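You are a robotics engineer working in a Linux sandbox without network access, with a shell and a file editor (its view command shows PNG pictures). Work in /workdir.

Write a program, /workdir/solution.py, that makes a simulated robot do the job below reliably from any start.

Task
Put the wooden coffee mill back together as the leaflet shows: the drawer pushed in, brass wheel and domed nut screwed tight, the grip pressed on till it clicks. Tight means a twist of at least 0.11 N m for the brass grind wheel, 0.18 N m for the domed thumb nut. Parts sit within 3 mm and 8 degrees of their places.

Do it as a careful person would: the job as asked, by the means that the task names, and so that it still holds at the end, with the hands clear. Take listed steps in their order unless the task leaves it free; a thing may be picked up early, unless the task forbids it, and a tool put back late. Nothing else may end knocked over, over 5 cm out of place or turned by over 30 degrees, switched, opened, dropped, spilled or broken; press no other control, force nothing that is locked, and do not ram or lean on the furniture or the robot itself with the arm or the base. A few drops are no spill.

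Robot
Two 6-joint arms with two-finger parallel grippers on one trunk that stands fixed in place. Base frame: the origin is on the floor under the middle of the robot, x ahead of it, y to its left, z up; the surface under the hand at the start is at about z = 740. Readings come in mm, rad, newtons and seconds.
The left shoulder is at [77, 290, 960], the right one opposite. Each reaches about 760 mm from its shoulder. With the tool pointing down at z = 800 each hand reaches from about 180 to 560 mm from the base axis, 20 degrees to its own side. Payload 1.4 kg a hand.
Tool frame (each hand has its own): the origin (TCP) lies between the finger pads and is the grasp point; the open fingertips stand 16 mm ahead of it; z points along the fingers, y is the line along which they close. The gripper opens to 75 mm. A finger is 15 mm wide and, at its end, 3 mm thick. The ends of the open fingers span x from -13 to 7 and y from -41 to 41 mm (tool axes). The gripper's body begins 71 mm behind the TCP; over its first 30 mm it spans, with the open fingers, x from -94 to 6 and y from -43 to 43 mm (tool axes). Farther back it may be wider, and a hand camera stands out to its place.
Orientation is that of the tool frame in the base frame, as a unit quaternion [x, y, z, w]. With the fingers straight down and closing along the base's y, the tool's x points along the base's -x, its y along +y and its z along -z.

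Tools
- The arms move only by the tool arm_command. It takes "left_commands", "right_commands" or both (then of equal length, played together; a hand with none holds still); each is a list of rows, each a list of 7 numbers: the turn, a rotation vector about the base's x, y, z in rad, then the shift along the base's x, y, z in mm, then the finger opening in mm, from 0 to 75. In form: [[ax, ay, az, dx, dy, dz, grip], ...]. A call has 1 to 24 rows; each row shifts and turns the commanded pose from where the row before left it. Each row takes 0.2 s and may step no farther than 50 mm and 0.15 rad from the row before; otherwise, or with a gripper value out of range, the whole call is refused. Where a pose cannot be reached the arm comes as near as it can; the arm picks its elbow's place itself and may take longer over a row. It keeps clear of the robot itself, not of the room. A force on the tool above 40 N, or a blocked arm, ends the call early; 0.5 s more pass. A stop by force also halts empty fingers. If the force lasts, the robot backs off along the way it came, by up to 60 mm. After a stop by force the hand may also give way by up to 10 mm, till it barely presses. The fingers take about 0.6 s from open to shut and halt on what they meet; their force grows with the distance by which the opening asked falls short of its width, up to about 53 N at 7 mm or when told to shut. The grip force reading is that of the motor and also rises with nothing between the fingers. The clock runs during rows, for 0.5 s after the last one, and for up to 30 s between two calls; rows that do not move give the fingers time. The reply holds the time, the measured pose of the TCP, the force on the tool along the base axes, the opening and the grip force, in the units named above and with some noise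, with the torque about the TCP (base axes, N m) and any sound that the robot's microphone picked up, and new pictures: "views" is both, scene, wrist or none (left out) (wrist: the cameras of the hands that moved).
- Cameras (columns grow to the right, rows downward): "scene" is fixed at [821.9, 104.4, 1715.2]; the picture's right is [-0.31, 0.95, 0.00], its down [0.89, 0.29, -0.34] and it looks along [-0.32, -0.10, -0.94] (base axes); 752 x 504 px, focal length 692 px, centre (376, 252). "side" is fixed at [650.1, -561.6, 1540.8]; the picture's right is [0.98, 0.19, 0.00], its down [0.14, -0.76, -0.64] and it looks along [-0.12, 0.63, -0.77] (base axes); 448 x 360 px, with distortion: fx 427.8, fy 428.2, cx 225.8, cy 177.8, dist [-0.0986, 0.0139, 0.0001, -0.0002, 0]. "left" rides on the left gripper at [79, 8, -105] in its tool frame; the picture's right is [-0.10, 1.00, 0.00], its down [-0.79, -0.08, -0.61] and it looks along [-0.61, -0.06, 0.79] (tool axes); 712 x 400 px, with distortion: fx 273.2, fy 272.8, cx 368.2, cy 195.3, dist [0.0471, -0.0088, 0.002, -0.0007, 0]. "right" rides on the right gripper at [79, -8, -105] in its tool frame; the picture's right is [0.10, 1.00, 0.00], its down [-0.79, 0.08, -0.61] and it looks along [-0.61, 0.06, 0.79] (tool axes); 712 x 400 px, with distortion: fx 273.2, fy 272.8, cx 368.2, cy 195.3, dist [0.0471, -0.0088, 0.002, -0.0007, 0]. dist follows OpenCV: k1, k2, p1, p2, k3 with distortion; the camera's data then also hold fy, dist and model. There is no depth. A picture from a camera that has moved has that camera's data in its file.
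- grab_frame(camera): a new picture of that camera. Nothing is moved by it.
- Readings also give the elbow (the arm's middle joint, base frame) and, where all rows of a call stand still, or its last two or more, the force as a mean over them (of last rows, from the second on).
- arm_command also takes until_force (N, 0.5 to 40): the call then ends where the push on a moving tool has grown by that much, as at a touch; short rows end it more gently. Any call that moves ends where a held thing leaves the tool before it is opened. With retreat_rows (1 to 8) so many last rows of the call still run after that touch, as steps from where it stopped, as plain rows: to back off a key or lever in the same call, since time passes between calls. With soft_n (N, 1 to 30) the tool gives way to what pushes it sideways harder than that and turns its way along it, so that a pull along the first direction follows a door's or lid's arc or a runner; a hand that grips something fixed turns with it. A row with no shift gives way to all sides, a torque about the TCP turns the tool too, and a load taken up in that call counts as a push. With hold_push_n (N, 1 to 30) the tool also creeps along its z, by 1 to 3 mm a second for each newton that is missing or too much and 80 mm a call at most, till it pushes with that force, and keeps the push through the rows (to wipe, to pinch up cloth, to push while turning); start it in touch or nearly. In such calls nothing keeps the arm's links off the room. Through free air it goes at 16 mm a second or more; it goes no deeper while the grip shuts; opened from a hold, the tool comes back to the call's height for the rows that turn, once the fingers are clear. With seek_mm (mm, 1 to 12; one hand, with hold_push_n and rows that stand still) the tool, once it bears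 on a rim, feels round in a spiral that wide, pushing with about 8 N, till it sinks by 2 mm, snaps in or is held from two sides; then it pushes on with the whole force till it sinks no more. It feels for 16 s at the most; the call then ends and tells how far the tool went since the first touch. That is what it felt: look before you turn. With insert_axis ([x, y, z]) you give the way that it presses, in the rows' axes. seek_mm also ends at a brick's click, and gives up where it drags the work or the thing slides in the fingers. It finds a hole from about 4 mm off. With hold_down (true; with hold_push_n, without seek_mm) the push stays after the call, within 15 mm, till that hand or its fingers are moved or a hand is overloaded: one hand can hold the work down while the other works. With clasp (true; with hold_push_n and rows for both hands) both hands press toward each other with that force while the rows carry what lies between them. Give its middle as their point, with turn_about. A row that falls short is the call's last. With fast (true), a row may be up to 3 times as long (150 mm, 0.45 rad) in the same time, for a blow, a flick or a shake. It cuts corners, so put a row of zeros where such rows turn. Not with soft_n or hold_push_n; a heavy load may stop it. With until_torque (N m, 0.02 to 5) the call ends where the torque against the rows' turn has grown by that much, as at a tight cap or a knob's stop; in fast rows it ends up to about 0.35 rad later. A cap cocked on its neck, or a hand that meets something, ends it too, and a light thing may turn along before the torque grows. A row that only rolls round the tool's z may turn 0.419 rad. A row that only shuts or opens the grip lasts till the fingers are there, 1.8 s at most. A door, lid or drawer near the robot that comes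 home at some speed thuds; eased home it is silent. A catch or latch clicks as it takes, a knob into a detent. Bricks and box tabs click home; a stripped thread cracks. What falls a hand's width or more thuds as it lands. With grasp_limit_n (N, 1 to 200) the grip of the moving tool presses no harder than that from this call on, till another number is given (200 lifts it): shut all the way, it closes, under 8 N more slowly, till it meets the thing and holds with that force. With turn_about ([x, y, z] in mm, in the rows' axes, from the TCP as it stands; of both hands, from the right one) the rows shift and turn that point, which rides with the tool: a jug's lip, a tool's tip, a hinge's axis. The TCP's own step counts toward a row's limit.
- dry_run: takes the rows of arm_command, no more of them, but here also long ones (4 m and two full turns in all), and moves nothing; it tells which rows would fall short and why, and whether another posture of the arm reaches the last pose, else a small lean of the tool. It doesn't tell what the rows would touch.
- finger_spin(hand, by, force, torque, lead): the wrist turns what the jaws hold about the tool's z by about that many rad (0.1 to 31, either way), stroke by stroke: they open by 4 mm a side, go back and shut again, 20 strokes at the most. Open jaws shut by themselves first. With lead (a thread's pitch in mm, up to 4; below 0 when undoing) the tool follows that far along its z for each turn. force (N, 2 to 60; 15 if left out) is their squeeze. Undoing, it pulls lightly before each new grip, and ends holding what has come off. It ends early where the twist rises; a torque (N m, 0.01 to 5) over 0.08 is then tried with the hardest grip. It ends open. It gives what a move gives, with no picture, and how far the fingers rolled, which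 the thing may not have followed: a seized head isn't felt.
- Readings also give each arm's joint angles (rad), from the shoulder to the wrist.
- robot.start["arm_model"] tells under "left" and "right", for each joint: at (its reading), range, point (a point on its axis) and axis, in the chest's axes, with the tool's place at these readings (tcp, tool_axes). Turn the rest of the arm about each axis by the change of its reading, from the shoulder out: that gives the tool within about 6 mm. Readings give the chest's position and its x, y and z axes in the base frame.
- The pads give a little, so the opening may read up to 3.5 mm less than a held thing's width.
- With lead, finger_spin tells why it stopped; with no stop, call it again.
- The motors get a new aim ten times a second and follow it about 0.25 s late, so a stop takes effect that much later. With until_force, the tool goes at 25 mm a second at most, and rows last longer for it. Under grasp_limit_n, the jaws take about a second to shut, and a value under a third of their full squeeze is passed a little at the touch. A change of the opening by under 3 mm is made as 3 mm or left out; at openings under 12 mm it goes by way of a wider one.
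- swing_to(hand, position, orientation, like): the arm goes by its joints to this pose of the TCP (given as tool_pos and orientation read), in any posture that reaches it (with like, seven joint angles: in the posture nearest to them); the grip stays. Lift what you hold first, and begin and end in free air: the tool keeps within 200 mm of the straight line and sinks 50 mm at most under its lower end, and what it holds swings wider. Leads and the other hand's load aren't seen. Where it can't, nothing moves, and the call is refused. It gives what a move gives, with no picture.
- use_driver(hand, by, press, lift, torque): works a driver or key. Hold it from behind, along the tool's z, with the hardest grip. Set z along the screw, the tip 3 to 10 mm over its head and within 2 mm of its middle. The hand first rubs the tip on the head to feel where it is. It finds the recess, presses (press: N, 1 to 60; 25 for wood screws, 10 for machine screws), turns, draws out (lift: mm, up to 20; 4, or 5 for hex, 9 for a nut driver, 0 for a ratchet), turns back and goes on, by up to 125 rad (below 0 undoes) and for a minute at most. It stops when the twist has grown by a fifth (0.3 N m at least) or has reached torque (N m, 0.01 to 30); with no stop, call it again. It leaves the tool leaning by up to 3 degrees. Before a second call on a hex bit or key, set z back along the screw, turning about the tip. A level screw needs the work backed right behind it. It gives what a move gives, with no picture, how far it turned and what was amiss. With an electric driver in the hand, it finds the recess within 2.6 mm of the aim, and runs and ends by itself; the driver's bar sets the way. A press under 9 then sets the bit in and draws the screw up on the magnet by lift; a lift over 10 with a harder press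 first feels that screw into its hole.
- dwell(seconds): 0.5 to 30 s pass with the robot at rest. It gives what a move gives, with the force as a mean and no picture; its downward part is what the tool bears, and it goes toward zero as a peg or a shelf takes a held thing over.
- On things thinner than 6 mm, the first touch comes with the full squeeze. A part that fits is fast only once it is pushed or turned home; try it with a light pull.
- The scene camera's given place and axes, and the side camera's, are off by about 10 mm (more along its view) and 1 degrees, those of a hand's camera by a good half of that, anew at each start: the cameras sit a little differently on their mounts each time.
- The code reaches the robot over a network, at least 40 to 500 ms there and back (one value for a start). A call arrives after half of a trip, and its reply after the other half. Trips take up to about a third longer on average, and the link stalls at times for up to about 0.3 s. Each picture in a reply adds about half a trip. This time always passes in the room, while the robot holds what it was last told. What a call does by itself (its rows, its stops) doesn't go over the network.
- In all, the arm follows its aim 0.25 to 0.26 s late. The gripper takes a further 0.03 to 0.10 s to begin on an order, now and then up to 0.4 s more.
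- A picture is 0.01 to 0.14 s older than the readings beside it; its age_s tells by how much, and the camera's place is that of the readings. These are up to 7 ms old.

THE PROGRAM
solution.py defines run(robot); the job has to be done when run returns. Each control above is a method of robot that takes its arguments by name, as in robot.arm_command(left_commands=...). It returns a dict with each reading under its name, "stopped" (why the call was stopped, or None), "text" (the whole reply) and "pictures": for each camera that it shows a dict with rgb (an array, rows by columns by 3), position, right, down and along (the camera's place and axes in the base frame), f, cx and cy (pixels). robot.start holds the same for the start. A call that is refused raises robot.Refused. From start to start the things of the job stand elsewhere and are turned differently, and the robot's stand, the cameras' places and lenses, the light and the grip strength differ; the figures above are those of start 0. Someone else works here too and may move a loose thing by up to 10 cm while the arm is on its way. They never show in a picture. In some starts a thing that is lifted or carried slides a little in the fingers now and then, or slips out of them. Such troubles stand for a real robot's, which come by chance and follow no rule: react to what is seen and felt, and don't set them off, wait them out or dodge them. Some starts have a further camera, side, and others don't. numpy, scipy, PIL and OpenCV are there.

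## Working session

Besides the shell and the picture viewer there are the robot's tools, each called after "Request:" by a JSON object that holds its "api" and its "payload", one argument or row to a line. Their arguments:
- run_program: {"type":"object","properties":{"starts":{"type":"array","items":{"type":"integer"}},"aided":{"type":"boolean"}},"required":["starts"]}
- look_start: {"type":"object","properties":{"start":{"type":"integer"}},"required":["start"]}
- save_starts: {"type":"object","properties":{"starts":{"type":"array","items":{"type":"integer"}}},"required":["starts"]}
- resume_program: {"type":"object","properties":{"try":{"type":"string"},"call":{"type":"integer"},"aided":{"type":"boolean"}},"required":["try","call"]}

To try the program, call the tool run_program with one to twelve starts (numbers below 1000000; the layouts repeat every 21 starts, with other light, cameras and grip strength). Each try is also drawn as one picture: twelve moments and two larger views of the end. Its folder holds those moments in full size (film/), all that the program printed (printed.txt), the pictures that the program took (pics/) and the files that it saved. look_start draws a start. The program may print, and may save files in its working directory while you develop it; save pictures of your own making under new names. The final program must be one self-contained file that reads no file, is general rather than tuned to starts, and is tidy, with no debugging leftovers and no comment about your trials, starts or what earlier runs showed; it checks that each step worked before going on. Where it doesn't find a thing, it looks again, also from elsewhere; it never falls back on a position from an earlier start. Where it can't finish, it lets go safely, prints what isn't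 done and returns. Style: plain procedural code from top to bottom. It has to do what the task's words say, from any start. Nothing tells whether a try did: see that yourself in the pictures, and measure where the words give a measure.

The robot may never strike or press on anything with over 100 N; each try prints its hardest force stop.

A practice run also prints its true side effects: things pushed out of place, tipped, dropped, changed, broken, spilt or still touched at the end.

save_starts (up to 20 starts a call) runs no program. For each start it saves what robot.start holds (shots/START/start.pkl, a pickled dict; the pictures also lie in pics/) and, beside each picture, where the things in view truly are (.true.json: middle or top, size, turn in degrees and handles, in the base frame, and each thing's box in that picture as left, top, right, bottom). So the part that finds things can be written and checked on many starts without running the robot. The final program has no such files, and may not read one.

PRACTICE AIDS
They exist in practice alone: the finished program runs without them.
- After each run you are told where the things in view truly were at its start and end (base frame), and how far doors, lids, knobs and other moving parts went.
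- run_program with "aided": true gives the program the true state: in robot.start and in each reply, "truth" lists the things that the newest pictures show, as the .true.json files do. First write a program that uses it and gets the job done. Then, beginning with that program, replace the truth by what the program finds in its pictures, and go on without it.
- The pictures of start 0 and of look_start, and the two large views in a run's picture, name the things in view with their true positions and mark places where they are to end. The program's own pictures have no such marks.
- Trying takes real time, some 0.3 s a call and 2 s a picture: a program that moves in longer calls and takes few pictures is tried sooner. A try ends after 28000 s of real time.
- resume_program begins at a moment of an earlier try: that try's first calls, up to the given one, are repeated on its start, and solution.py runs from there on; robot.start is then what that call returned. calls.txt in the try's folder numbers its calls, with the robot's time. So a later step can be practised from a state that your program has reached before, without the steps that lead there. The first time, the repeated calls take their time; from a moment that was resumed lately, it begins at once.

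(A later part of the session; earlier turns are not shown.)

```bash
cd /workdir/dev; cat p/7_handle.py p/9_find.py
```

```text
# ---------------------------------------------------------------- choosing grasps

CORNER = np.array([5.0, 0.0, 15.0])  # the lowest point of leaning fingers, in the tool's axes
# Per thing: where that corner takes it, and its width there. The mill is taken by its collar, the drawer by front and knob.
GRASP = {MILL: 86.5 * UP, DRAWER: np.array([2, -14.6, 17.5]), CONE: 15.5 * UP, BURR: 8 * UP, SLEEVE: 7 * UP, HOPPER: 41 * UP,
         WHEEL: 3 * UP, LOCK: 2 * UP, CRANK: 8.5 * UP, NUT: 3 * UP, GRIP: 19 * UP}
WIDTH = {MILL: 57, DRAWER: 29, CONE: 18, BURR: 44, SLEEVE: 16, HOPPER: 20, WHEEL: 31, LOCK: 24, CRANK: 22, NUT: 26, GRIP: 29}
RIM, RIM_WIDTH, STEEPEST = np.array([-13, -3.65, 28]), 7.3, 56 * DEGREE  # fingers that lean farther take the drawer by its front's rim
DRAWER_WAY = ((94, 0), (70, 0), (46, 0), (94, 35), (46, 32))  # how far out and how high the held drawer comes
# Per part: how high its foot stands on the mill when it is just set on, and when it is home.
SET_ON = {CONE: 85.0, BURR: 85.0, SLEEVE: 111.0, HOPPER: 91.0, WHEEL: 151.0, LOCK: 153.4, CRANK: 161.5, NUT: 183.0, GRIP: 173.0}
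HOME = {**SET_ON, WHEEL: 141.0, NUT: 177.0, GRIP: 169.0}
SPINDLE_TOP, PIN_TOP, GRIP_HEIGHT = 190.0, 183.5, 37.2
THREAD_PITCH = {WHEEL: 1.5, NUT: 1.0}
TWIST = {WHEEL: 0.2, NUT: 0.28}  # N m
HEADINGS, PITCHES = np.meshgrid(np.arange(0, 360, 5) * DEGREE, np.arange(25, 62, 3) * DEGREE)
STANDING = np.r_[8, 8, 0.3, 1e-3, 1e-3, 0.1]
NEARBY = np.r_[2.5, 2.5, 1.5, 1e-3, 1e-3, 0.04]
IN_HAND = np.r_[3, 3, 3, np.full(3, 3 * DEGREE)]
REACHES = (6, 5, 4, 3, 2, 1.5, 1.2)
LEAST_SHARE = 0.28
CRANK_DROOP = pose_of(spin([0, 3.5 * DEGREE, 0]))  # till the nut holds it level
CRANK_LEAD = 5 * DEGREE  # the nut drags the crank round by about so much


def note_pose(name, pose):
    """Notes where a thing is; what is mounted goes along with the mill."""
    for rider in MOUNTED * (name == MILL):
        WORLD[rider] = pose @ np.linalg.inv(WORLD[MILL]) @ WORLD[rider]
    WORLD[name] = pose


def note_seen(views, name, pose):
    """Notes where pictures from above show a thing; the hopper's spokes alone tell how it is turned."""
    note_pose(name, best_turn(views[:3], SPOKES, pose) if name == HOPPER else pose)


def axle_for(name):
    return PIN if name == GRIP else SPINDLE


def turn_of(name):
    return yaw_of(np.linalg.inv(WORLD[MILL]) @ WORLD[name])


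def seat_pose(name, height, turn=0.0):
    """A part's pose at some height over its seat, turned from the way the mill stands."""
    x, y = WORLD.get(axle_for(name), WORLD[MILL] @ upright(THROW))[:2, 3]
    return upright([x, y, WORLD[MILL][2, 3] + height], yaw_of(WORLD[MILL]) + turn)


def drawer_pose(mill, out, lift=0.0):
    """The drawer's pose when it is drawn out of a mill by so much."""
    return mill @ upright([0, -44.5 - out, 14 + lift])


def height_of(name):
    return WORLD[name][2, 3] - WORLD[MILL][2, 3]


def tip_for(name):
    return PIN_TOP if name == GRIP else SPINDLE_TOP


def heading_of(tool):
    return np.arctan2(-tool[0, 1], tool[1, 1])


def grasp_pose(name, pose, heading, pitch):
    """The tool's pose for taking a part that stands at this pose, with the heading counted from the part's own."""
    point = np.where(np.expand_dims(pitch, -1) > STEEPEST, RIM, GRASP[name]) if name == DRAWER else GRASP[name]
    tool = tool_pose(apply(pose, point), yaw_of(pose) + heading, pitch) @ upright(-CORNER)
    if name in (MILL, DRAWER):
        return tool
    # Steep pads lie mostly ahead of their corner, flat ones behind it; a round part belongs in their middle.
    return shifted(tool, np.expand_dims(-5 / np.tan(2 * pitch), -1) * level(yaw_of(pose) + heading))


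def tool_for(hand, pose):
    """The tool's pose that puts the held part at this pose."""
    return pose @ np.linalg.inv(ARM[hand]["load"][1])


def ease_of(hand, name, pose, lifts=(0, 40), but=()):
    """For each pitch and heading, how well the hand holds a thing at this pose and at some heights above it.

    It is about 140 with room all round, 100 with next to none, and below 0 where it cannot be done.
    """
    suits = {MILL: PITCHES > 46 * DEGREE, DRAWER: HEADINGS == 0, HOPPER: abs(np.sin(HEADINGS)) < 0.55}.get(name, PITCHES > 0)
    tools = grasp_pose(name, pose, HEADINGS[suits], PITCHES[suits])
    balls, solids = hand_balls(hand, WIDTH[name] + 14), solids_but(name, *but)
    room = np.min([room_for(hand, shifted(tools, lift * UP), balls, solids, False) for lift in lifts], axis=0)
    links = link_joints(hand, tools)
    ease = np.full(HEADINGS.shape, -1000.0)
    ease[suits] = (92 + 4 * np.minimum(room, 2) + 3 * np.minimum(room, 6) + np.minimum(room, 20) - 900 * (room < -2.5)
                   + 0.03 * SIDE[hand] * pose[1, 3] - 8 * (links[:, 4] ** 2 + links[:, 5] ** 2) - 60 * (PITCHES[suits] - 0.72) ** 2)
    return ease - 30 * np.sin(HEADINGS) ** 2 * (name == HOPPER)


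def best_ease(name, pose, but=()):
    return max(ease_of(hand, name, pose, but=but).max() for hand in SIDE)


def choose_grasp(name, placing, turns):
    """The best way to take a thing and put it where each hand has the given ease, turned by one of some steps of heading.

    Returns how good it is, the hand, its pose for taking the thing, and the turn.
    """
    choices = []
    for hand in placing:
        taking = ease_of(hand, name, WORLD[name])
        ease = np.array([np.minimum(taking, goal) + 0.2 * np.maximum(taking, goal) for goal in
                         (np.roll(placing[hand], -turn, axis=1) for turn in turns)]) / 1.2
        turn, row, column = np.unravel_index(ease.argmax(), ease.shape)
        choices.append((ease.max(), hand, grasp_pose(name, WORLD[name], HEADINGS[row, column], PITCHES[row, column]), HEADINGS[0, turns[turn]]))
    return max(choices, key=lambda choice: choice[0])


def grasp_for_seat(name):
    placing = {hand: ease_of(hand, name, seat_pose(name, SET_ON[name]), (0, tip_for(name) + 22 - SET_ON[name])) for hand in SIDE}
    if name in TWIST:
        placing = {hand: np.min([np.roll(ease, step, axis=1) for step in range(15)], axis=0) for hand, ease in placing.items()}
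    return choose_grasp(name, placing, {CRANK: [0], HOPPER: [0, 36]}.get(name, range(72)))


def loose_things():
    return [name for name in WORLD if name not in (MILL, LEAFLET, *MOUNTED)]


def footprint(name):
    """Points along the foot of a thing's outline, in its own axes."""
    points = SHAPES[name]["points"] * [1, 1, 0] + 6 * UP
    return points[np.unique(points // 8 @ [1, 99, 0], return_index=True)[1]]


def free_spot(name, needed):
    """A place on the table, away from the needed balls, to which a hand can bring a thing: that grasp and the thing's pose there."""
    spots = grid(340, 20) + [540, 0, TABLE]
    spots = spots[abs(spots[:, 0] - 540) < 150]
    turned = upright(np.zeros(3), 20 * DEGREE if name == DRAWER else yaw_of(WORLD[name]))
    needed = needed[needed[:, 2] - needed[:, 3] < TABLE + 65]
    room = np.minimum(distance_to(solids_but(name), spots[:, None] + apply(turned, footprint(name))).min(1),
                      (distance_to(solids_of(name, turned), needed[:, :3] - spots[:, None]) - needed[:, 3]).min(1, initial=99) + 15)
    merit = np.minimum(room, 60) - 0.1 * np.linalg.norm(spots - WORLD[name][:3, 3], axis=1) - 0.1 * abs(spots[:, 0] - 560) - 1000 * (room < 25)
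    choices = []
    for k in np.argsort(-merit)[:60:2]:
        pose = shifted(turned, spots[k])
        if merit[k] > -500 and sum(choice[0] > 0 for choice in choices) < 4:
            placing = {hand: ease_of(hand, name, pose) for hand in SIDE}
            worth, hand, tool, turn = choose_grasp(name, placing, range(72) if name in ROUND else [0])
            choices.append((worth + 0.3 * merit[k] + 0.5 * min(placing[hand].max() - 135, 0), hand, tool, pose @ upright(np.zeros(3), turn)))
    if not choices or max(choice[0] for choice in choices) < 0:
        raise Trouble(f"there is no free place for the {name}")
    return max(choices, key=lambda choice: choice[0])[1:]


def swept_by_mill(goal):
    """Points that the mill's foot, and the knob of a drawer that is in, pass on the way to a new pose."""
    foot = footprint(MILL)
    foot = np.r_[foot[abs(foot[:, :2]).max(1) > 60], np.array([[-10, -74, 25], [10, -74, 25]])[:2 * (DRAWER in MOUNTED)]]
    return np.concatenate([apply(pose, foot) for pose in between(WORLD[MILL], goal, 7)[2:]])


def knob_push(mill, solids):
    """The best way for the right hand to push the drawer home with the back of a finger: its room, opening and last pose."""
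    headings, pitches, gaps = (values.ravel() for values in np.meshgrid(np.arange(-5, 41, 9) * DEGREE, np.arange(26, 60, 8) * DEGREE, [0, 50]))
    tools = tool_pose(apply(drawer_pose(mill, 0), [2, -31.5, 17]), yaw_of(mill) + headings, pitches) @ upright(-CORNER - np.outer(gaps, [0, 0.5, 0]))
    room = np.zeros(len(tools))
    for gap in (0, 50):
        room[gaps == gap] = np.min([room_for("right", shifted(tools[gaps == gap], lift * UP - out * mill[:3, 1]), hand_balls("right", gap), solids, False)
                                    for out, lift in ((0, 0), (60, 0), (60, 30))], axis=0)
    best = (np.minimum(room, 12) - 4 * abs(headings)).argmax()
    return room[best], gaps[best], tools[best]


def plan_drawer():
    """A pose of the mill in which the right hand can put the drawer in, the balls of room that this needs, and what lies in them."""
    start, loose = WORLD[MILL], loose_things()
    fixed, pitches = KEEP_OUT + solids_of(LEAFLET, WORLD[LEAFLET]), PITCHES[2:11, 0]
    taking = ease_of("right", DRAWER, WORLD[DRAWER], but=(MILL, SPINDLE))[2:11, 0]
    moves = np.array([[x, y, 0, 0, 0, turn * DEGREE] for x in range(-45, 61, 15) for y in range(-45, 46, 15) for turn in range(0, -76, -8)])
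    efforts = 0.15 * np.linalg.norm(moves[:, :2], axis=1) + 15 * abs(moves[:, 5]) + 12 * moves.any(1)
    best = (np.inf, None, None, None)
    for move, effort in zip(moves[efforts.argsort()], np.sort(efforts)):
        if effort > best[0]:
            break
        mill = nudged(start, move)
        tools = np.array([grasp_pose(DRAWER, drawer_pose(mill, out, lift), 0, pitches) for out, lift in DRAWER_WAY])
        if (range_left("right", link_joints("right", tools)) < 0.06).any(0).all():
            continue
        swept = swept_by_mill(mill)
        if move.any() and distance_to(fixed, swept).min() < 6:
            continue
        solids, balls = fixed + solids_of(MILL, mill) + solids_of(SPINDLE, mill), hand_balls("right", WIDTH[DRAWER] + 12)
        room = room_for("right", tools, balls, solids, False).min(0)
        push_room, gap, push = knob_push(mill, solids)
        if min(room.max(), push_room) < 3:
            continue
        body = np.concatenate([apply(drawer_pose(mill, out), footprint(DRAWER) - 8 * UP) for out in (60, 100)])
        pushing = np.array([shifted(push, -out * mill[:3, 1]) for out in (0, 30, 60)])
        shared = np.r_[np.c_[body, np.full(len(body), 4.0)], np.c_[swept, np.full(len(swept), 2.0)][:len(swept) * move.any()]]
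        for k in np.where(room > 3)[0]:
            centres, radii = arm_balls("right", link_joints("right", tools[:3, k]), balls)
            needed = np.r_[shared, np.c_[centres.reshape(-1, 3), np.tile(radii, 3)]]
            gaps = {name: (distance_to(solids_of(name, WORLD[name]), part[:, :3]) - part[:, 3]).min(initial=99)
                    for name, part in ((name, needed if name != DRAWER else shared[len(body):]) for name in loose)}
            way = [name for name in loose if gaps[name] < 4 or name == DRAWER and taking[k] < 88]
            cost = effort + 60 * len(way) + 2 * max(12 - min(room[k], push_room), 0) + max(12 - min(gaps[name] for name in loose if name not in way), 0)
            if cost < best[0]:
                best = (cost, mill, needed, way)
    if best[1] is None:
        raise Trouble("the mill cannot be turned so that the drawer goes in")
    return best[1:]


def ease_in_turn(name, mill):
    """How well a part can be taken and set on when its turn has come, with the mill at some pose."""
    known = dict(WORLD)
    note_pose(MILL, mill)
    for earlier in PARTS[1:PARTS.index(name)]:
        WORLD[earlier] = seat_pose(earlier, HOME[earlier])
    ease = grasp_for_seat(name)[0]
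    WORLD.update(known)
    return ease


def plan_rest(first):
    """A pose of the mill, near its first one, in which even the hardest part is easy to take and to set on."""
    now, away = WORLD[MILL], step_between(first, WORLD[MILL])
    moves = np.array([[x, y, 0, 0, 0, turn * DEGREE] for x, y, _ in grid(30, 15) if np.hypot(x, y) < 35 for turn in (0, -16, 16)])
    efforts = 4 + 0.1 * np.linalg.norm(moves[:, :2], axis=1) + 8 * abs(moves[:, 5])
    choices = [(0, now)] * bool(np.hypot(*away[:2]) < 40 and abs(away[5]) < 22 * DEGREE)
    choices += [(efforts[k], nudged(first, moves[k])) for k in efforts.argsort()]
    eases, best = dict.fromkeys(PARTS[1:], 0), (-np.inf, now)
    for effort, mill in choices:
        if effort and distance_to(solids_but(MILL, *MOUNTED), swept_by_mill(mill)).min() < 5:
            continue
        merit = 112 - effort
        for name in sorted(eases, key=eases.get):
            if merit > best[0]:
                eases[name] = ease_in_turn(name, mill)
                merit = min(merit, eases[name] - effort)
        if merit > best[0]:
            best = (merit, mill)
    return best[1]


# ---------------------------------------------------------------- finding things

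# Per thing, in logarithms of its colour over the table's: how bright it is, its red over green and its green over blue.
COLOUR = {MILL: (-1.12, 0.04, -0.03), DRAWER: (-0.58, 0.28, 0.35), CONE: (-0.44, 0, 0), BURR: (-1.33, 0, 0), SLEEVE: (0, 0, 0),
          HOPPER: (-1.4, -0.53, 0.07), WHEEL: (-0.5, 0.23, 0.95), LOCK: (-0.65, 0.9, 0.05), CRANK: (-1.22, 0.02, -0.05),
          NUT: (-0.34, 0, -0.03), GRIP: (-0.23, 0.2, 0.34)}
YAWS = {MILL: np.arange(46, 136, 4), DRAWER: np.arange(0, 360, 6), CRANK: np.arange(0, 360, 6), HOPPER: np.arange(0, 180, 12)}
ALIKE = {MILL: upright(np.zeros(3), np.arange(4) * np.pi / 2), CRANK: upright([np.zeros(3), THROW], np.array([0, np.pi]))}
LEAST_MERIT = 0.15
EASIEST_FIRST = [HOPPER, DRAWER, BURR, CRANK, WHEEL, LOCK, GRIP, CONE, NUT, SLEEVE]


def table_spots(step):
    spots = grid(420, step) + [580, 0, TABLE]
    return spots[abs(spots[:, 0] - 580) < 290]


def surface_of(name, count=40):
    """Points spread evenly over a thing's faces."""
    triangles, random = SHAPES[name]["triangles"], np.random.default_rng(0)
    area = np.linalg.norm(np.cross(triangles[:, 1] - triangles[:, 0], triangles[:, 2] - triangles[:, 0]), axis=1)
    return np.einsum("nk,nkj->nj", random.dirichlet(np.ones(3), count), triangles[random.choice(len(area), count, p=area / area.sum())])


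def likeness_map(view, name, mask):
    """Per pixel, how well the picture has a thing's colour."""
    spots = grid(200, 10) + [600, 0, TABLE]
    colours, clear = (next(sampled(view, image, spots, np.zeros((1, 3))))[0] for image in (view["image"], mask))
    ratio = np.log((view["image"] + np.float32(6)) / (np.median(colours[clear > 0] if clear.any() else colours, axis=0) + 6))
    tint = ratio @ [[1 / 3, 1, 0], [1 / 3, -1, 1], [1 / 3, 0, -1]]
    spread = np.r_[0.45, 0.09 + 0.35 * np.abs(COLOUR[name][1:])]
    return (np.exp(-0.5 * (((tint - COLOUR[name]) / spread) ** 2).sum(2)) * mask).astype(np.float32)


def sightings(view, name, count=4):
    """Poses on the table at which a picture shows something like a thing, with how well it does; the best first."""
    mask = view["free"].copy()
    for other, pose in WORLD.items():
        if other != name and (name != MILL or other not in MOUNTED):
            blot(mask, view, apply(pose, SHAPES[other]["points"][::3]), 1)
    likeness, surface = likeness_map(view, name, mask), surface_of(name)
    middle = surface.mean(0) * [1, 1, 0]
    spots = table_spots(4 if name == MILL else 2.5)
    near = cv2.GaussianBlur(likeness, (0, 0), 4)
    spots = spots[np.concatenate(list(sampled(view, near, surface.mean(0)[None] - middle, spots)))[:, 0] > (0.3 if name == MILL else 0.12)]
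    view = {**view, "slope": slope_map(view, mask), "free": np.ones_like(mask), "fingers": {}}
    tiles = np.rint(spots[:, :2] / 140) @ [1, 99]
    scores, yaws = np.zeros(len(spots)), np.zeros(len(spots))
    for tile in np.unique(tiles):
        inside = np.where(tiles == tile)[0]
        centre = spots[inside].mean(0)
        for yaw in YAWS.get(name, np.zeros(1)) * DEGREE:
            pose, shifts = upright(centre, yaw) @ upright(-middle), spots[inside] - centre
            edges, length = edge_score(view, name, pose, shifts, {})
            colour = np.concatenate([part.mean(1) for part in sampled(view, likeness, apply(pose, surface), shifts)])
            score = edges / (length + 5) * np.sqrt(colour)
            yaws[inside[score > scores[inside]]] = yaw
            scores[inside] = np.maximum(scores[inside], score)
    found = []
    while len(found) < count and scores.max(initial=0) > 0:
        best = scores.argmax()
        found.append((scores[best], upright(spots[best], yaws[best]) @ upright(-middle)))
        scores[np.linalg.norm(spots - spots[best], axis=1) < 22] = 0
    return found


def find_leaflet(view):
    """The leaflet stands between the robot and the work, and faces the work."""
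    shifts = grid(120, 4)
    return best_place([view], LEAFLET, upright([275, 0, TABLE], np.arange(66, 115, 2) * DEGREE), shifts[abs(shifts[:, 0]) < 55])[0]


def locate(name, overviews, closeups, span=4):
    """Finds a thing on the table: of its sightings in some pictures, the one that further pictures bear out; returns whether it did."""
    best = (LEAST_MERIT, None)
    for view in overviews:
        for score, pose in sightings(view, name):
            if score > best[0]:
                views = [view] + sorted(closeups, key=lambda other: -len(seen_edges(other, name, pose, WORLD)))[:8]
                pose, _ = best_place(views, name, pose @ ALIKE.get(name, np.eye(4)[None]), grid(span, 1.5))
                poses, quality, _ = fit(views, {name: pose}, {name: STANDING}, (4, 3, 2, 1.5, 1.2, 1))
                share, length = quality[name]
                best = max(best, (score * share * length / (length + 40), poses[name], views), key=lambda choice: choice[0])
    if best[1] is not None:
        note_seen(best[2], name, best[1])
    return best[1] is not None


def overlook(hand):
    """Pictures of the table from above, from several places."""
    views = []
    for x, y, heading in ((470, 330, -40), (470, 260, 0), (400, 120, 0), (420, 170, -70)):
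        tool = tool_pose([x, y * SIDE[hand], 1010], heading * SIDE[hand] * DEGREE, 24 * DEGREE)
        if room_for(hand, tool, hand_balls(hand, 75), solids_but()) > 20:
            travel(hand, tool, opening=75, rest=2)
            views.append(look(hand))
    park(hand)
    return views


def review():
    """With both arms parked, looks whether the things are still where they were, and finds those that are not."""
    scene = look("scene")
    WORLD[SPINDLE] = WORLD[MILL]
    lost = [name for name in EASIEST_FIRST if name not in WORLD]
    for name in [MILL] + loose_things():
        note_pose(name, upright([*WORLD[name][:2, 3], TABLE], yaw_of(WORLD[name])))
        poses, quality, _ = fit([scene], {name: WORLD[name]}, {name: STANDING * [0.3, 0.3, 1, 1, 1, 0.3]}, (3, 2, 1.5, 1.2))
        if quality[name][0] > 0.55:
            note_pose(name, poses[name])
        elif quality[name][1] > 15:
            lost.append(name)
    if lost:
        closeups = [view for hand in SIDE for view in overlook(hand)]
        for name in lost:
            if name != MILL:
                WORLD.pop(name, None)
        for name in sorted(lost, key=([MILL] + EASIEST_FIRST).index):
            if not (locate(name, [scene], closeups) or locate(name, closeups, closeups)):
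                print(f"The {name} is not seen on the table.")
```

```bash
cd /workdir/dev; cat p/8_act.py; cat h.py e22.py
```

```text
# ---------------------------------------------------------------- taking and putting down

def refit(views, spreads, reaches=REACHES):
    """Updates the poses of some things from pictures, if enough of each outline is found; returns whether it was."""
    poses, quality, _ = fit(views, {name: WORLD[name] for name in spreads}, spreads, reaches)
    if min(share for share, _ in quality.values()) < LEAST_SHARE:
        return False
    for name, pose in poses.items():
        note_pose(name, pose)
    return True


def confirm(views, name):
    """Makes sure by pictures that a thing stands on the table, within a finger's width of where it should."""
    known = upright([*WORLD[name][:2, 3], TABLE], yaw_of(WORLD[name]))
    turns = np.arange(-21, 22, 3) * DEGREE if name not in ROUND else np.zeros(1)
    searched, _ = best_place(views, name, known @ upright(np.zeros(3), turns), grid(10.5, 1.5))
    (stayed, (stayed_share, _)), (moved, (moved_share, _)) = (
        [result[name] for result in fit(views, {name: pose}, {name: NEARBY}, REACHES)[:2]] for pose in (known, searched))
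    if max(stayed_share, moved_share - 0.12) < LEAST_SHARE:
        if name != MILL:
            del WORLD[name]
        raise Trouble(f"the {name} is not where it was")
    note_seen(views, name, moved if moved_share > stayed_share + 0.12 else stayed)


def width_for(name, tool):
    return RIM_WIDTH if name == DRAWER and -tool[2, 2] < np.cos(STEEPEST) else WIDTH[name]


def shut_on(hand, name, width):
    send(hand, [], 0, rest=2, grasp_limit_n=200)
    if not max(width - 6, 3) < gap_of(hand) < width + 2:
        raise Trouble(f"the fingers have missed the {name}")


def take(hand, name, tool):
    """Picks a standing part up, after a close look at where it stands."""
    hold, width = np.linalg.inv(tool) @ WORLD[name], width_for(name, tool)
    travel(hand, shifted(tool, 40 * UP), opening=width + 14, rest=2)
    confirm([look(hand)], name)
    tool = WORLD[name] @ np.linalg.inv(hold)
    if room_for(hand, tool, hand_balls(hand, width + 14), solids_but(name)) < -3.5:
        raise Trouble(f"the {name} cannot be taken that way")
    glide(hand, shifted(tool, 4 * UP), 10)
    glide(hand, tool, 3)
    if not settle(hand, tool, 1.0, 1.0, 4) and np.linalg.norm(step_between(tool_now(hand), tool)[:3]) > 4:
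        raise Trouble(f"the fingers do not get down to the {name}")
    shut_on(hand, name, width)
    ARM[hand].update(load=(name, np.linalg.inv(tool_now(hand)) @ WORLD[name]), held=gap_of(hand), origin=WORLD[name])
    glide(hand, shifted(tool, 40 * UP), 12)


def let_go(hand, lift):
    """Opens the fingers and lifts them clear of what they held."""
    ARM[hand]["load"] = None
    send(hand, [], max(gap_of(hand), ARM[hand]["held"]) + 12)
    glide(hand, shifted(tool_now(hand), lift * UP), 14)


def put_down(hand, pose):
    """Stands the held part on the table."""
    name = ARM[hand]["load"][0]
    travel(hand, tool_for(hand, shifted(pose, 40 * UP)), 20)
    glide(hand, tool_for(hand, shifted(pose, 7 * UP)), 8)
    glide(hand, tool_for(hand, shifted(pose, -1.5 * UP)), 3)
    let_go(hand, 40)
    confirm([look(hand)], name)


def move_aside(name, needed):
    hand, tool, pose = free_spot(name, needed)
    take(hand, name, tool)
    put_down(hand, pose)
    park(hand)


def mill_is_at(goal):
    move = step_between(WORLD[MILL], goal)
    return np.hypot(*move[:2]) < 6 and abs(move[5]) < 3 * DEGREE


def shift_mill(goal):
    """Takes the mill by its collar and slides it over the table to a new pose."""
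    choices = []
    for hand in SIDE:
        tools = np.array([grasp_pose(MILL, pose, HEADINGS[PITCHES > 46 * DEGREE], PITCHES[PITCHES > 46 * DEGREE]) for pose in (WORLD[MILL], goal)])
        room = np.min([room_for(hand, shifted(tools, lift * UP), hand_balls(hand, 72), solids_but(MILL, *MOUNTED), False) for lift in (0, 30)], axis=(0, 1))
        merit = np.minimum(room, 25) - 8 * (link_joints(hand, tools)[..., 4:] ** 2).sum((0, 2)) + 75 * tools[0, :, 2, 0] - 1000 * (room < 3)
        choices.append((merit.max(), hand, tools[0, merit.argmax()]))
    merit, hand, tool = max(choices, key=lambda choice: choice[0])
    if merit < -500:
        raise Trouble("no hand can slide the mill")
    hold = np.linalg.inv(tool) @ WORLD[MILL]
    travel(hand, shifted(tool, 25 * UP - 45 * level(heading_of(tool))), opening=75, rest=2)
    confirm([look(hand)], MILL)
    tool = WORLD[MILL] @ np.linalg.inv(hold)
    glide(hand, shifted(tool, 12 * UP))
    glide(hand, tool, 3)
    settle(hand, tool, 1.0, 0.8, 4)
    shut_on(hand, MILL, WIDTH[MILL])
    for _ in range(3):
        hold = np.linalg.inv(tool_now(hand)) @ WORLD[MILL]
        if mill_is_at(goal) or room_for(hand, goal @ np.linalg.inv(hold), hand_balls(hand, 72), solids_but(MILL, *MOUNTED)) < 3:
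            break
        move = step_between(WORLD[MILL], goal) * [1, 1, 0, 0, 0, 55]
        drag = move / np.linalg.norm(move) * [7, 7, 0, 0, 0, 0.45]
        follow(hand, between(tool_now(hand), goal @ np.linalg.inv(hold)), 5, push=drag + np.r_[2 * UP, 0, 0, 0])
        glide(hand, tool_now(hand), rest=2)
        note_pose(MILL, tool_now(hand) @ hold)
        confirm([look(hand)], MILL)
    glide(hand, shifted(tool_now(hand), 12 * UP), 5, opening=75)
    glide(hand, shifted(tool_now(hand), 18 * UP - 45 * level(heading_of(tool_now(hand)))), rest=2)
    confirm([look(hand)], MILL)
    park(hand)


# ---------------------------------------------------------------- the drawer

def drawn_out():
    return (np.linalg.inv(WORLD[DRAWER]) @ drawer_pose(WORLD[MILL], 0))[1, 3]


def inspect_drawer():
    """Finds from the side and from above where the mill is, and the drawer in the fingers; returns whether it did."""
    views = [look("right"), {**look("scene"), "slack": SCENE_SLACK / 6}]
    if not refit(views, {MILL: NEARBY, DRAWER: IN_HAND}):
        return False
    ARM["right"]["load"] = DRAWER, np.linalg.inv(tool_now("right")) @ WORLD[DRAWER]
    return True


def insert_drawer():
    """Takes the drawer with the right hand, rests its back on the mill's foot and slides it half way in."""
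    pitches = PITCHES[PITCHES[:, 0] < STEEPEST, 0]
    tools = np.array([grasp_pose(DRAWER, drawer_pose(WORLD[MILL], out, lift), 0, pitches) for out, lift in DRAWER_WAY])
    room = room_for("right", tools, hand_balls("right", WIDTH[DRAWER] + 12), solids_but(DRAWER), False).min(0)
    ease = np.minimum(ease_of("right", DRAWER, WORLD[DRAWER])[:len(pitches), 0], 100 + 3 * np.minimum(room, 12) - 1000 * (room < 0))
    if ease.max() < 0:
        raise Trouble("there is no room to put the drawer in")
    take("right", DRAWER, grasp_pose(DRAWER, WORLD[DRAWER], 0, pitches[ease.argmax()]))
    travel("right", tool_for("right", drawer_pose(WORLD[MILL], 98, 35)), 20)
    for _ in range(4):
        glide("right", tool_for("right", drawer_pose(WORLD[MILL], 98, 12)), 6, rest=2)
        if not inspect_drawer():
            raise Trouble("the drawer and its slot are not seen")
        settle("right", tool_for("right", drawer_pose(WORLD[MILL], 91, 6)), 1.5, 2.0, 2)
        settle("right", tool_for("right", drawer_pose(WORLD[MILL], 89, 2)), 0.8, 1.2, 4)
        for out in (78, 62, 46):
            glide("right", tool_for("right", drawer_pose(WORLD[MILL], out, 2)), 4)
            if drawn_out() > out + 7:
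                break
        if inspect_drawer() and drawn_out() < 54:
            let_go("right", 32)
            MOUNTED.append(DRAWER)
            return
        glide("right", tool_for("right", drawer_pose(WORLD[MILL], 96, 3)), 6)
    raise Trouble("the drawer does not go into its slot")


def push_drawer_home():
    """Pushes the knob with the back of a finger till the drawer is flush."""
    for beyond in (8, 13, 18):
        room, gap, tool = knob_push(WORLD[MILL], solids_but(DRAWER))
        if room < 0:
            raise Trouble("there is no room to push the drawer home")
        outward = -WORLD[MILL][:3, 1]
        start = shifted(tool, (drawn_out() + 9) * outward)
        travel("right", shifted(start, 30 * UP), opening=gap, grasp_limit_n=10)
        glide("right", start, 6)
        settle("right", start, 1.5, 2.0, 3)
        glide("right", shifted(tool, -beyond * outward), 4)
        glide("right", shifted(tool, 14 * outward), 6)
        glide("right", shifted(tool, 14 * outward + 30 * UP), 10, rest=2)
        view = look("right")
        confirm([view], MILL)
        WORLD[DRAWER] = best_place([view], DRAWER, [drawer_pose(WORLD[MILL], 0)], np.arange(-1, 55, 0.5)[:, None] * -WORLD[MILL][:3, 1])[0]
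        if drawn_out() < 1.8:
            return
    raise Trouble("the drawer does not go home")


# ---------------------------------------------------------------- setting parts on

def watch(hand, target, across):
    """Brings the hand's camera to where it sees a target from nearby, at about a right angle to a heading."""
    random = np.random.default_rng(2)
    bearings, slopes = random.uniform(-np.pi, np.pi, 1500), random.uniform(5, 40, 1500) * DEGREE
    distances = random.uniform(190, 280, 1500)
    eyes = target + distances[:, None] * (np.sin(slopes)[:, None] * UP - np.cos(slopes)[:, None] * level(bearings))
    tools = watching(hand, eyes, target, np.pi / 2 - slopes - random.uniform(18, 36, 1500) * DEGREE)
    room = room_for(hand, tools, hand_balls(hand, 75), solids_but())
    merit = (np.minimum(room, 45) - 1000 * (room < 20) - 60 * np.cos(bearings - across) ** 2 - 0.1 * distances - 20 * abs(slopes - 0.3)
             - 8 * (link_joints(hand, tools)[:, 4:] ** 2).sum(1))
    if merit.max() < -500:
        raise Trouble(f"the {hand} hand finds no place to watch from")
    travel(hand, tools[merit.argmax()], opening=75, rest=2)


def both_views(hand):
    """Pictures of both hand cameras, in the frame of this hand."""
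    return [look(hand), {**look(OTHER[hand]), "slack": 3 * POSE_SLACK}]


def inspect_hold(hand):
    """Finds, with both hand cameras, how the held part sits in the fingers and where its seat is."""
    name, views = ARM[hand]["load"][0], both_views(hand)
    if not refit(views, {MILL: NEARBY}):
        raise Trouble("the mill is not where it was")
    WORLD[name] = best_place(views, name, [WORLD[name]], grid(7.5, 1.5, np.arange(-9, 5, 1.5)))[0]
    spreads = {MILL: NEARBY, name: IN_HAND}
    if height_of(name) > tip_for(name):
        spreads[axle_for(name)] = NEARBY * [1, 1, 0.3, 1, 1, 1]
    if not refit(views, spreads, (5, 4, 3, 2, 1.5, 1.2)):
        raise Trouble(f"the {name} is not seen in the fingers")
    ARM[hand]["load"] = name, np.linalg.inv(tool_now(hand)) @ WORLD[name]


def feel_in(hand, name, turn, radius):
    """Moves a part that has caught on an edge round in a circle, with a light push."""
    tool, share = tool_for(hand, seat_pose(name, height_of(name) - 8, turn)), np.linspace(0, 1, 40)
    widths = radius * np.minimum(1, 5 * np.minimum(share, 1 - share))
    follow(hand, shifted(tool, widths[:, None] * level(3 * np.pi * share)), 2.5)


def lower(hand, name, turn):
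    """Lets the held part down over the spindle or the pin, as far as it goes; returns whether it is set on."""
    tip, floor = tip_for(name), SET_ON[name]
    heights = np.r_[tip + 1.5, np.arange(tip - 6, floor, -10), floor - 2]
    for height in heights[heights < height_of(name)]:
        glide(hand, tool_for(hand, seat_pose(name, height, turn)), 4)
        for radius in (2.5, 4, 5.5):
            if height_of(name) > height + 4.5:
                feel_in(hand, name, turn, radius)
        if height_of(name) > height + 4.5:
            break
    return height_of(name) < floor + 3


def set_on(hand, name, turn):
    """Carries the held part to the mill and sets it on, with the other hand's camera watching."""
    tip = tip_for(name)
    travel(hand, tool_for(hand, seat_pose(name, tip + 28, turn)), 20)
    glide(hand, tool_for(hand, seat_pose(name, tip + 13, turn)), 6)
    watch(OTHER[hand], seat_pose(name, tip - 15)[:3, 3], heading_of(tool_now(hand)))
    for _ in range(5):
        inspect_hold(hand)
        if height_of(name) > tip + 1:
            settle(hand, tool_for(hand, seat_pose(name, tip + 7, turn)), 1.0, 2.0, 3)
        if lower(hand, name, turn):
            return
        glide(hand, shifted(tool_now(hand), 9 * UP), 4)
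    raise Trouble(f"the {name} does not go on")


def rise_from(hand, name):
    """Lets go of a part on the mill, lifts the fingers over the spindle and looks how the part sits."""
    let_go(hand, max(WORLD[MILL][2, 3] + 205 - apply(tool_now(hand), CORNER)[2], 28))
    find_seated(both_views(hand), name)


def find_seated(views, name):
    """Finds how high a part sits on the spindle or the pin, and how it is turned."""
    refit(views, {MILL: NEARBY})
    pose = seat_pose(name, HOME[name], turn_of(name))
    if name == CRANK:
        pose = best_turn(views, CRANK, pose if NUT in MOUNTED else pose @ CRANK_DROOP)
    WORLD[name] = best_place(views, name, [pose], np.arange(-2, tip_for(name) - HOME[name] + 3)[:, None] * UP)[0]
    if not refit(views, {MILL: NEARBY, name: np.r_[0.7, 0.7, 2, DEGREE, DEGREE, 3 * DEGREE]}, (4, 3, 2, 1.5, 1.2)):
        raise Trouble(f"the {name} is not seen on the mill")
    note_seen(views, name, WORLD[name])


def leave_on(hand, name, turn):
    """Lets go of a part that is set on; one that is not round is taken again and turned till it points the right way."""
    MOUNTED.append(name)
    for tries_left in (2, 1, 0):
        tool = tool_now(hand)
        rise_from(hand, name)
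        miss = wrapped(turn - turn_of(name))
        if name in ROUND or abs(miss) < 2.5 * DEGREE or not tries_left:
            return
        glide(hand, shifted(tool, 6 * UP), 10)
        glide(hand, tool, 3)
        shut_on(hand, name, WIDTH[name])
        tool = swung(tool_now(hand), WORLD[SPINDLE][:3, 3], miss)
        glide(hand, tool, 3)
        settle(hand, tool, 2.0, 3.0, 2)
        WORLD[name] = swung(WORLD[name], WORLD[SPINDLE][:3, 3], miss)


# ---------------------------------------------------------------- screwing and pressing

def stroke(name, headings, pitch):
    """Tool poses round a part on the spindle, from one heading in the room to another."""
    return grasp_pose(name, seat_pose(name, height_of(name) + 1), np.linspace(*headings, 30) - yaw_of(WORLD[MILL]), pitch)


def widest_stroke(name):
    """The hand that best turns a part on the spindle, its pitch and the two headings between which it does."""
    seat, choices = seat_pose(name, HOME[name] + 1), []
    for hand in SIDE:
        easy = ease_of(hand, name, seat, (0, 12, 45)) - 1000 * (range_left(hand, link_joints(hand, grasp_pose(name, seat, HEADINGS, PITCHES))) < 0.15)
        for steps in range(8, 22):
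            span = np.min([np.roll(easy, step, axis=1) for step in range(steps + 1)], axis=0) - 100 * abs(PITCHES - 0.6) + 4 * steps
            row, column = np.unravel_index(span.argmax(), span.shape)
            first = wrapped(HEADINGS[row, column] + yaw_of(WORLD[MILL]))
            choices.append((span.max(), hand, PITCHES[row, column], first, first - steps * HEADINGS[0, 1]))
    if max(choices)[0] < 0:
        raise Trouble(f"no hand has room to turn the {name}")
    return max(choices)[1:]


def twist(hand, name):
    """Turns the gripped part slowly with the hardest grip; returns whether its twist stopped the hand."""
    shut_on(hand, name, WIDTH[name])
    aims = [swung(ARM[hand]["aim"], WORLD[SPINDLE][:3, 3], -step * DEGREE) for step in range(1, 21)]
    return "torque" in str(send(hand, aims, until_torque=TWIST[name]))


def start_thread(hand):
    """Gives the held part its first turn on the thread, with a light push."""
    park(OTHER[hand])
    turning = np.array([swung(tool_now(hand), WORLD[SPINDLE][:3, 3], angle) for angle in np.linspace(0, -65 * DEGREE, 20)])
    follow(hand, turning, push=np.r_[-2 * UP, 0, 0, 0])
    ARM[hand]["load"] = None


def screw_down(name):
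    """Runs a part down its thread with a grip that slips, and tightens it till it has stopped the hand twice in a row."""
    hand, pitch, first, last = widest_stroke(name)
    park(OTHER[hand])
    travel(hand, shifted(stroke(name, (first, last), pitch)[15], 42 * UP), opening=WIDTH[name] + 12, rest=2)
    find_seated([look(hand)], name)
    glide(hand, stroke(name, (first, last), pitch)[15], 8)
    stops = 0
    for _ in range(50):
        follow(hand, stroke(name, (heading_of(tool_now(hand)), first), pitch), opening=WIDTH[name] + 12)
        near = height_of(name) < HOME[name] + 1.5
        end = first - 20 * DEGREE if stops else last + 22 * DEGREE * near
        follow(hand, stroke(name, (first, end), pitch), opening=0, grasp_limit_n=9)
        if gap_of(hand) < WIDTH[name] - 6:
            raise Trouble(f"the fingers have slid off the {name}")
        stops = stops + 1 if near and twist(hand, name) else 0
        if stops == 2:
            break
        WORLD[name] = seat_pose(name, max(height_of(name) - THREAD_PITCH[name] * (first - end) / (2 * np.pi), HOME[name]))
    rise_from(hand, name)
    if stops < 2:
        raise Trouble(f"the {name} does not get tight")
    if name == NUT:
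        find_seated(both_views(hand) + [look("scene")], CRANK)


def press_grip():
    """Presses on the grip with shut fingers, harder and harder, till it clicks."""
    tools = tool_pose(WORLD[GRIP][:3, 3] * [1, 1, 0] + (WORLD[MILL][2, 3] + HOME[GRIP] + GRIP_HEIGHT + 2) * UP, HEADINGS, PITCHES - 15 * DEGREE) @ upright(-CORNER)
    choices = []
    for hand in SIDE:
        links, pressing = link_joints(hand, tools), aims_for(hand, tools, np.r_[-30 * UP, 0, 0, 0])
        room = room_for(hand, tools, hand_balls(hand, 0), solids_but(GRIP), False)
        left = np.minimum(range_left(hand, links), np.minimum(pressing - JOINT_LOW, JOINT_HIGH - pressing).min(-1))
        merit = np.minimum(room, 15) + 100 * np.minimum(left, 0.25) - 40 * PITCHES - 30 * links[..., 4] ** 2 - 1000 * (room < 3)
        choices.append((merit.max(), hand, tools[np.unravel_index(merit.argmax(), merit.shape)]))
    _, hand, tool = max(choices, key=lambda choice: choice[0])
    park(OTHER[hand])
    travel(hand, shifted(tool, 25 * UP), opening=0, grasp_limit_n=10)
    glide(hand, shifted(tool, 5 * UP), 5)
    settle(hand, shifted(tool, 4 * UP), 0.8, 1.5, 3)
    glide(hand, tool, 3)
    LINK["heard"] = ""
    for force in (4, 9, 13, 16, 18, 20, 22, 24, 0):
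        if not (force and clicked()):
            aims = np.linspace(unchain(hand, ARM[hand]["aim"]), aims_for(hand, tool, np.r_[-force * UP, 0, 0, 0]), 12)
            send(hand, paced(chain(hand, aims)[0], 6 if force else 15), rest=2)
    glide(hand, shifted(tool, 25 * UP), rest=2)
    if not clicked():
        raise Trouble("the grip does not click")
    find_seated(both_views(hand), GRIP)


def clicked():
    return "snap" in LINK["heard"] or "click" in LINK["heard"]


# ================= DEV HARNESS
import pickle,glob,os,time,sys,traceback
np.set_printoptions(precision=1,suppress=True,linewidth=190)
NAMES={'table mill box':MILL,'grounds tray':DRAWER,'cone burr':CONE,'ring burr':BURR,'white sleeve':SLEEVE,'green hopper':HOPPER,'brass grind wheel':WHEEL,'red lock ring':LOCK,'black crank':CRANK,'domed thumb nut':NUT,'wooden crank grip':GRIP,'leaflet':LEAFLET}
ORIGIN={CRANK:[-38,0,0],DRAWER:[0,-23.6,0]}
DEV={'truth':{},'calls':0,'verbose':False,'n':0}
def note_truth(r):
    t=r.get('truth')
    if t:
        for x in (t['things'] if isinstance(t,dict) else t):
            if x['name'] in NAMES and not (x['name']=='leaflet' and x['centre'][1]<-400): DEV['truth'][NAMES[x['name']]]=x
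def true_world():
    return {n:upright([*t['centre'][:2],t['foot_top_z'][0]],np.radians(t['yaw']))@upright(ORIGIN.get(n,[0,0,0])) for n,t in DEV['truth'].items()}
class Proxy:
    def __init__(s,r): s.r=r; s.start=r.start; s.Refused=r.Refused; note_truth(r.start)
    def __getattr__(s,k):
        def f(**kw):
            DEV['calls']+=1; r=getattr(s.r,k)(**kw); note_truth(r)
            if r.get('stopped') and 'torque grew' not in r['stopped']: print('   [%d] STOP'%DEV['calls'],str(r['stopped'])[:140]); log('STOP',r['stopped'])
            ex={k:v for k,v in r.items() if k not in('pictures','text','truth','stopped','time_s','taken','stops so far','chest position','chest axes') and not k.startswith(('left_','right_')) and 'joints allow' not in k and 'stopped in' not in k and 'hardest press' not in k}
            if k=='arm_command':
                h='left' if 'left_commands' in kw else 'right'; old=LINK['reading']; LINK['reading']=r; T=tool_now(h); d=step_between(ARM[h]['aim'],read_pose(h)); LINK['reading']=old
                print(DEV['calls'],sys._getframe(2).f_code.co_name,sys._getframe(3).f_code.co_name,h[0],len(kw[h+'_commands']),'t',r['time_s'],T[:3,3],tdesc(T),'lag',d[:3],'%.1f'%np.degrees(np.linalg.norm(d[3:])),'F',np.array(r[h+'_force']),'gap',r[h+'_finger_gap'],r[h+'_grasp_force'],file=TRACE)
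            if ex: log('EXTRA',str(ex)[:400])
            return r
        return f
def slim(v): return {k:x for k,x in v.items() if k not in('image','slope')}
def fat(v): v['image']=cv2.GaussianBlur(v['rgb'],(0,0),0.6); return v
def checkpoint(name,**more):
    LINK['reading']=r=LINK['robot'].dwell(seconds=0.5)
    pickle.dump(dict(ARM=ARM,WORLD=WORLD,MOUNTED=MOUNTED,LINK={k:v for k,v in LINK.items() if k not in('robot','reading')},reading={k:v for k,v in r.items() if k!='pictures'},DEV=DEV,name=name,more=more),open(f'ck_{name}.pkl','wb'))
    log('CK',name,'call',DEV['calls'],'t',r['time_s'],'cpu %.0f'%time.process_time())
def restore(robot):
    if robot.start['time_s']==0: return None
    best=None
    for f in glob.glob('/workdir/runs/*/ck_*.pkl'):
        c=pickle.load(open(f,'rb')); r=c['reading']
        d=abs(r['time_s']-robot.start['time_s'])+sum(abs(np.subtract(r[h+'_tool_pos'],robot.start[h+'_tool_pos'])).sum() for h in SIDE)
        if best is None or d<best[0]: best=d,c,f
    d,c,f=best; log('restored',f,'diff %.2f'%d); LINK['heard']=''; ARM.update(c['ARM']); WORLD.update(c['WORLD']); LINK.update(c['LINK']); DEV.update(c['DEV']); LINK.update(robot=robot,reading=robot.start); WORLD.setdefault(SPINDLE,WORLD[MILL]); MOUNTED[:]=c.get('MOUNTED',[SPINDLE]); [ARM[h].setdefault('held',0) for h in SIDE]; return c['name']
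def overlay(v,poses=None,g=0.7):
    poses=poses or WORLD; im=(255*(v['rgb'][...,::-1]/255.)**g).astype(np.uint8); im=cv2.resize(im,None,fx=2,fy=2,interpolation=cv2.INTER_CUBIC); inv=np.linalg.inv(v['pose'])
    for n,P in poses.items():
        i=seen_edges(v,n,P,{**WORLD,**poses})
        for p in to_pixels(v,apply(inv@P,SHAPES[n]['points'][i]))*2+.5: cv2.circle(im,(int(p[0]*8),int(p[1]*8)),7,(255,0,255),-1,cv2.LINE_AA,3)
    return im
def shot(tag,*views):
    for v in views: DEV['n']+=1; cv2.imwrite(f"ov_{DEV['n']:03d}_{tag}_{v['camera']}.jpg",overlay(v))
def rep(hand,tag=''):
    T=tool_now(hand); r=LINK['reading']; d=step_between(ARM[hand]['aim'],read_pose(hand))
    print(' ',tag,hand[0],'p',T[:3,3],'lag',d[:3],np.degrees(d[3:]),'F',force_on(hand),'T',np.round(np.array(r[hand+'_torque'])*100),'gap',r[hand+'_finger_gap'],r[hand+'_grasp_force'])
def compare(names=None):
    T=true_world(); G=WORLD[MILL]@np.linalg.inv(T[MILL])
    for n in names or WORLD:
        if n in T and n in WORLD: print('   %-12s'%n,WORLD[n][:3,3],'err',WORLD[n][:3,3]-T[n][:3,3],'yaw %.1f/%.0f'%(np.degrees(yaw_of(WORLD[n])),DEV['truth'][n]['yaw']),'lean %.1f/%s'%(np.degrees(lean_of(WORLD[n])),DEV['truth'][n]['tilt']))
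def jrep(h,tag=''):
    j,l=posture(h); r=LINK['reading']
    print(tag,'p',tool_now(h)[:3,3],'jlag',np.degrees(l),'F',force_on(h),'T',np.round(np.array(r[h+'_torque'])*100),'gap',r[h+'_finger_gap'],r[h+'_grasp_force'])
def tr(name,tag=''):
    r=LINK['robot'].grab_frame(camera='scene'); T=true_world(); t=DEV['truth'][name]
    print('   TRUE',tag,name.split()[-1],apply(np.linalg.inv(T[MILL]),T[name][:3,3]),t['yaw'],t['tilt'],'| mill',T[MILL][:2,3],DEV['truth'][MILL]['yaw'],DEV['truth'][MILL]['tilt'],'| est',apply(np.linalg.inv(WORLD[MILL]),WORLD[name][:3,3]))
def wrench(hand):
    j,l=posture(hand); J=jacobian(hand,j); w=np.linalg.solve(J,l*STIFFNESS)
    return 'lag %s T %s F %s'%(np.round(np.degrees(l)*10),np.round(np.array(LINK['reading'][hand+'_torque'])*100),force_on(hand))
LOG=open('log.txt','a',buffering=1); TRACE=open('trace.txt','a',buffering=1)
_print=print
def log(*a): _print('[%d]'%DEV['calls'],*a,file=LOG)
def print(*a,**k):
    _print(*a,**k)
    if 'file' not in k: log('PRINT',*a)
def wrap(fname,after=None,before=None):
    f=globals()[fname]
    def g(*a,**k):
        if before: before(*a,**k)
        r=f(*a,**k)
        if after: after(r,*a,**k)
        return r
    globals()[fname]=g
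def tstr(name):
    if not DEV.get('aided'): return ''
    LINK['robot'].grab_frame(camera='scene'); T=true_world()
    if name not in T: return ''
    t=DEV['truth'][name]; m=DEV['truth'][MILL]
    return 'TRUE %s %s yaw %s tilt %s | mill %s %s %s'%(name,apply(np.linalg.inv(T[MILL]),T[name][:3,3]),t['yaw']-m['yaw'],t['tilt'],T[MILL][:2,3],m['yaw'],m['tilt'])
def rel(name): return '%s yaw %.1f lean %.1f'%(apply(np.linalg.inv(WORLD[MILL]),WORLD[name][:3,3]),np.degrees(wrapped(yaw_of(WORLD[name])-yaw_of(WORLD[MILL]))),np.degrees(lean_of(WORLD[name])))
def tdesc(tool): return 'hd %.0f p %.0f'%(np.degrees(heading_of(tool)),np.degrees(np.arccos(-tool[2,2])))
def _fit(r,views,poses,*a,**k):
    out=''
    for n in poses:
        d=step_between(poses[n],r[0][n]); out+=' %s %.2f/%d d%s %.1f'%(n,*r[1][n],d[:3],np.degrees(np.linalg.norm(d[3:])))
    log('   fit',len(views),out)
    if len(views)<4 and sys._getframe(2).f_code.co_name!='review':
        pickle.dump(dict(views=[slim(v) for v in views],WORLD=WORLD,poses=poses,result=r,by=sys._getframe(3).f_code.co_name,ARM=ARM,MOUNTED=MOUNTED),open('fit_%03d_%s.pkl'%(DEV['calls'],list(poses)[0].split()[-1]),'wb'))
        for v,c in zip(views,r[2]):
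            DEV['n']+=1; cv2.imwrite('ov_%03d_c%d_%s_%s.jpg'%(DEV['n'],DEV['calls'],list(poses)[0].split()[-1],v['camera']),overlay({**v,'pose':c},r[0]),[1,70])
def instrument():
    wrap('fit',_fit)
    wrap('take',lambda r,h,n,t:log('took',n,'gap',gap_of(h)),lambda h,n,t:log('take',n,h,tdesc(t),WORLD[n][:3,3],'cpu %.0f'%time.process_time()))
    wrap('shut_on',None,lambda h,n,w:log('  shut at',(np.linalg.inv(tool_now(h))@WORLD[n])[:3,3]) if n not in TWIST or height_of(n)<50 else 0)
    wrap('settle',lambda r,h,t,*a:r or log('  unsettled',step_between(t,tool_now(h))[:3]))
    wrap('shift_mill',lambda r,g:log('shifted',step_between(g,WORLD[MILL])[:2],'%.1f'%np.degrees(step_between(g,WORLD[MILL])[5]),tstr(MILL)),lambda g:log('shift',step_between(WORLD[MILL],g)[:2],'%.0f'%np.degrees(step_between(WORLD[MILL],g)[5])))
    wrap('put_down',lambda r,h,p:log('put down',p[:3,3]))
    wrap('inspect_drawer',lambda r:log('  drawer',rel(DRAWER),tstr(DRAWER)))
    wrap('push_drawer_home',lambda r:log('home',rel(DRAWER),tstr(DRAWER)))
    wrap('inspect_hold',lambda r,h:log('  hold',rel(ARM[h]['load'][0]),'tip',(WORLD[SPINDLE]-WORLD[MILL])[:2,3]))
    wrap('lower',lambda r,h,n,t:log('  lower',r,rel(n),tstr(n)))
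    wrap('find_seated',lambda r,v,n:log('seated',n,'%.1f'%(height_of(n)-HOME[n]),rel(n),tstr(n)))
    wrap('feel_in',lambda r,h,n,t,rad:log('  feel',rad,rel(n)))
    wrap('widest_stroke',lambda r,n:log('  strokes',r[0],np.degrees(r[1:])))
    wrap('twist',lambda r,h,n:log('  twist',r,tstr(n) if r else '',tstr(CRANK) if r and n==NUT else ''))
    wrap('press_grip',lambda r:log('pressed',tstr(GRIP),tstr(CRANK)))
    wrap('grasp_for_seat',lambda r,n:DEV.__setitem__('ease',r[0]))
    wrap('withdraw',None,lambda:log('withdraw',repr(sys.exc_info()[1])))
    wrap('overlook',None,lambda h:log('overlook'))
    wrap('locate',lambda r,n,*a:log('located',n,r,WORLD[n][:3,3] if r else ''))
    wrap('set_on',None,lambda h,n,t:log('  ease %.0f'%DEV['ease']))
real_run=run
def run(robot):
    robot=Proxy(robot); done=restore(robot); DEV['aided']=bool(DEV['truth']); instrument()
    if done is None: begin(robot)
    def cal():
        survey(); LINK['first']=WORLD[MILL]
        if DEV['aided']:
            LINK['robot'].grab_frame(camera='scene'); T=true_world(); G=WORLD[MILL]@np.linalg.inv(T[MILL])
            log('survey errors',np.array([np.linalg.norm((WORLD[n]-G@T[n])[:2,3]) if n in WORLD and n in T else -1 for n in PARTS]))
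    steps=[('drawer',fit_drawer,()),('rest',lambda:bring_mill_back(LINK['first']),())]+[(n.replace(' ','_'),fit_part,(n,)) for n in PARTS[1:]]
    names=[s[0] for s in steps]; name='cal'
    try:
        if done is None: cal(); checkpoint('cal')
        for name,f,a in steps[names.index(done)+1 if done in names else 0:]:
            attempt(f,*a); checkpoint(name)
        withdraw(); print('DONE',DEV['calls'])
    except Exception: print('FAILED in',name,DEV['calls'],traceback.format_exc()[-300:])
    import resource; log('rss',resource.getrusage(0).ru_maxrss//1000,'cpu',time.process_time())
```

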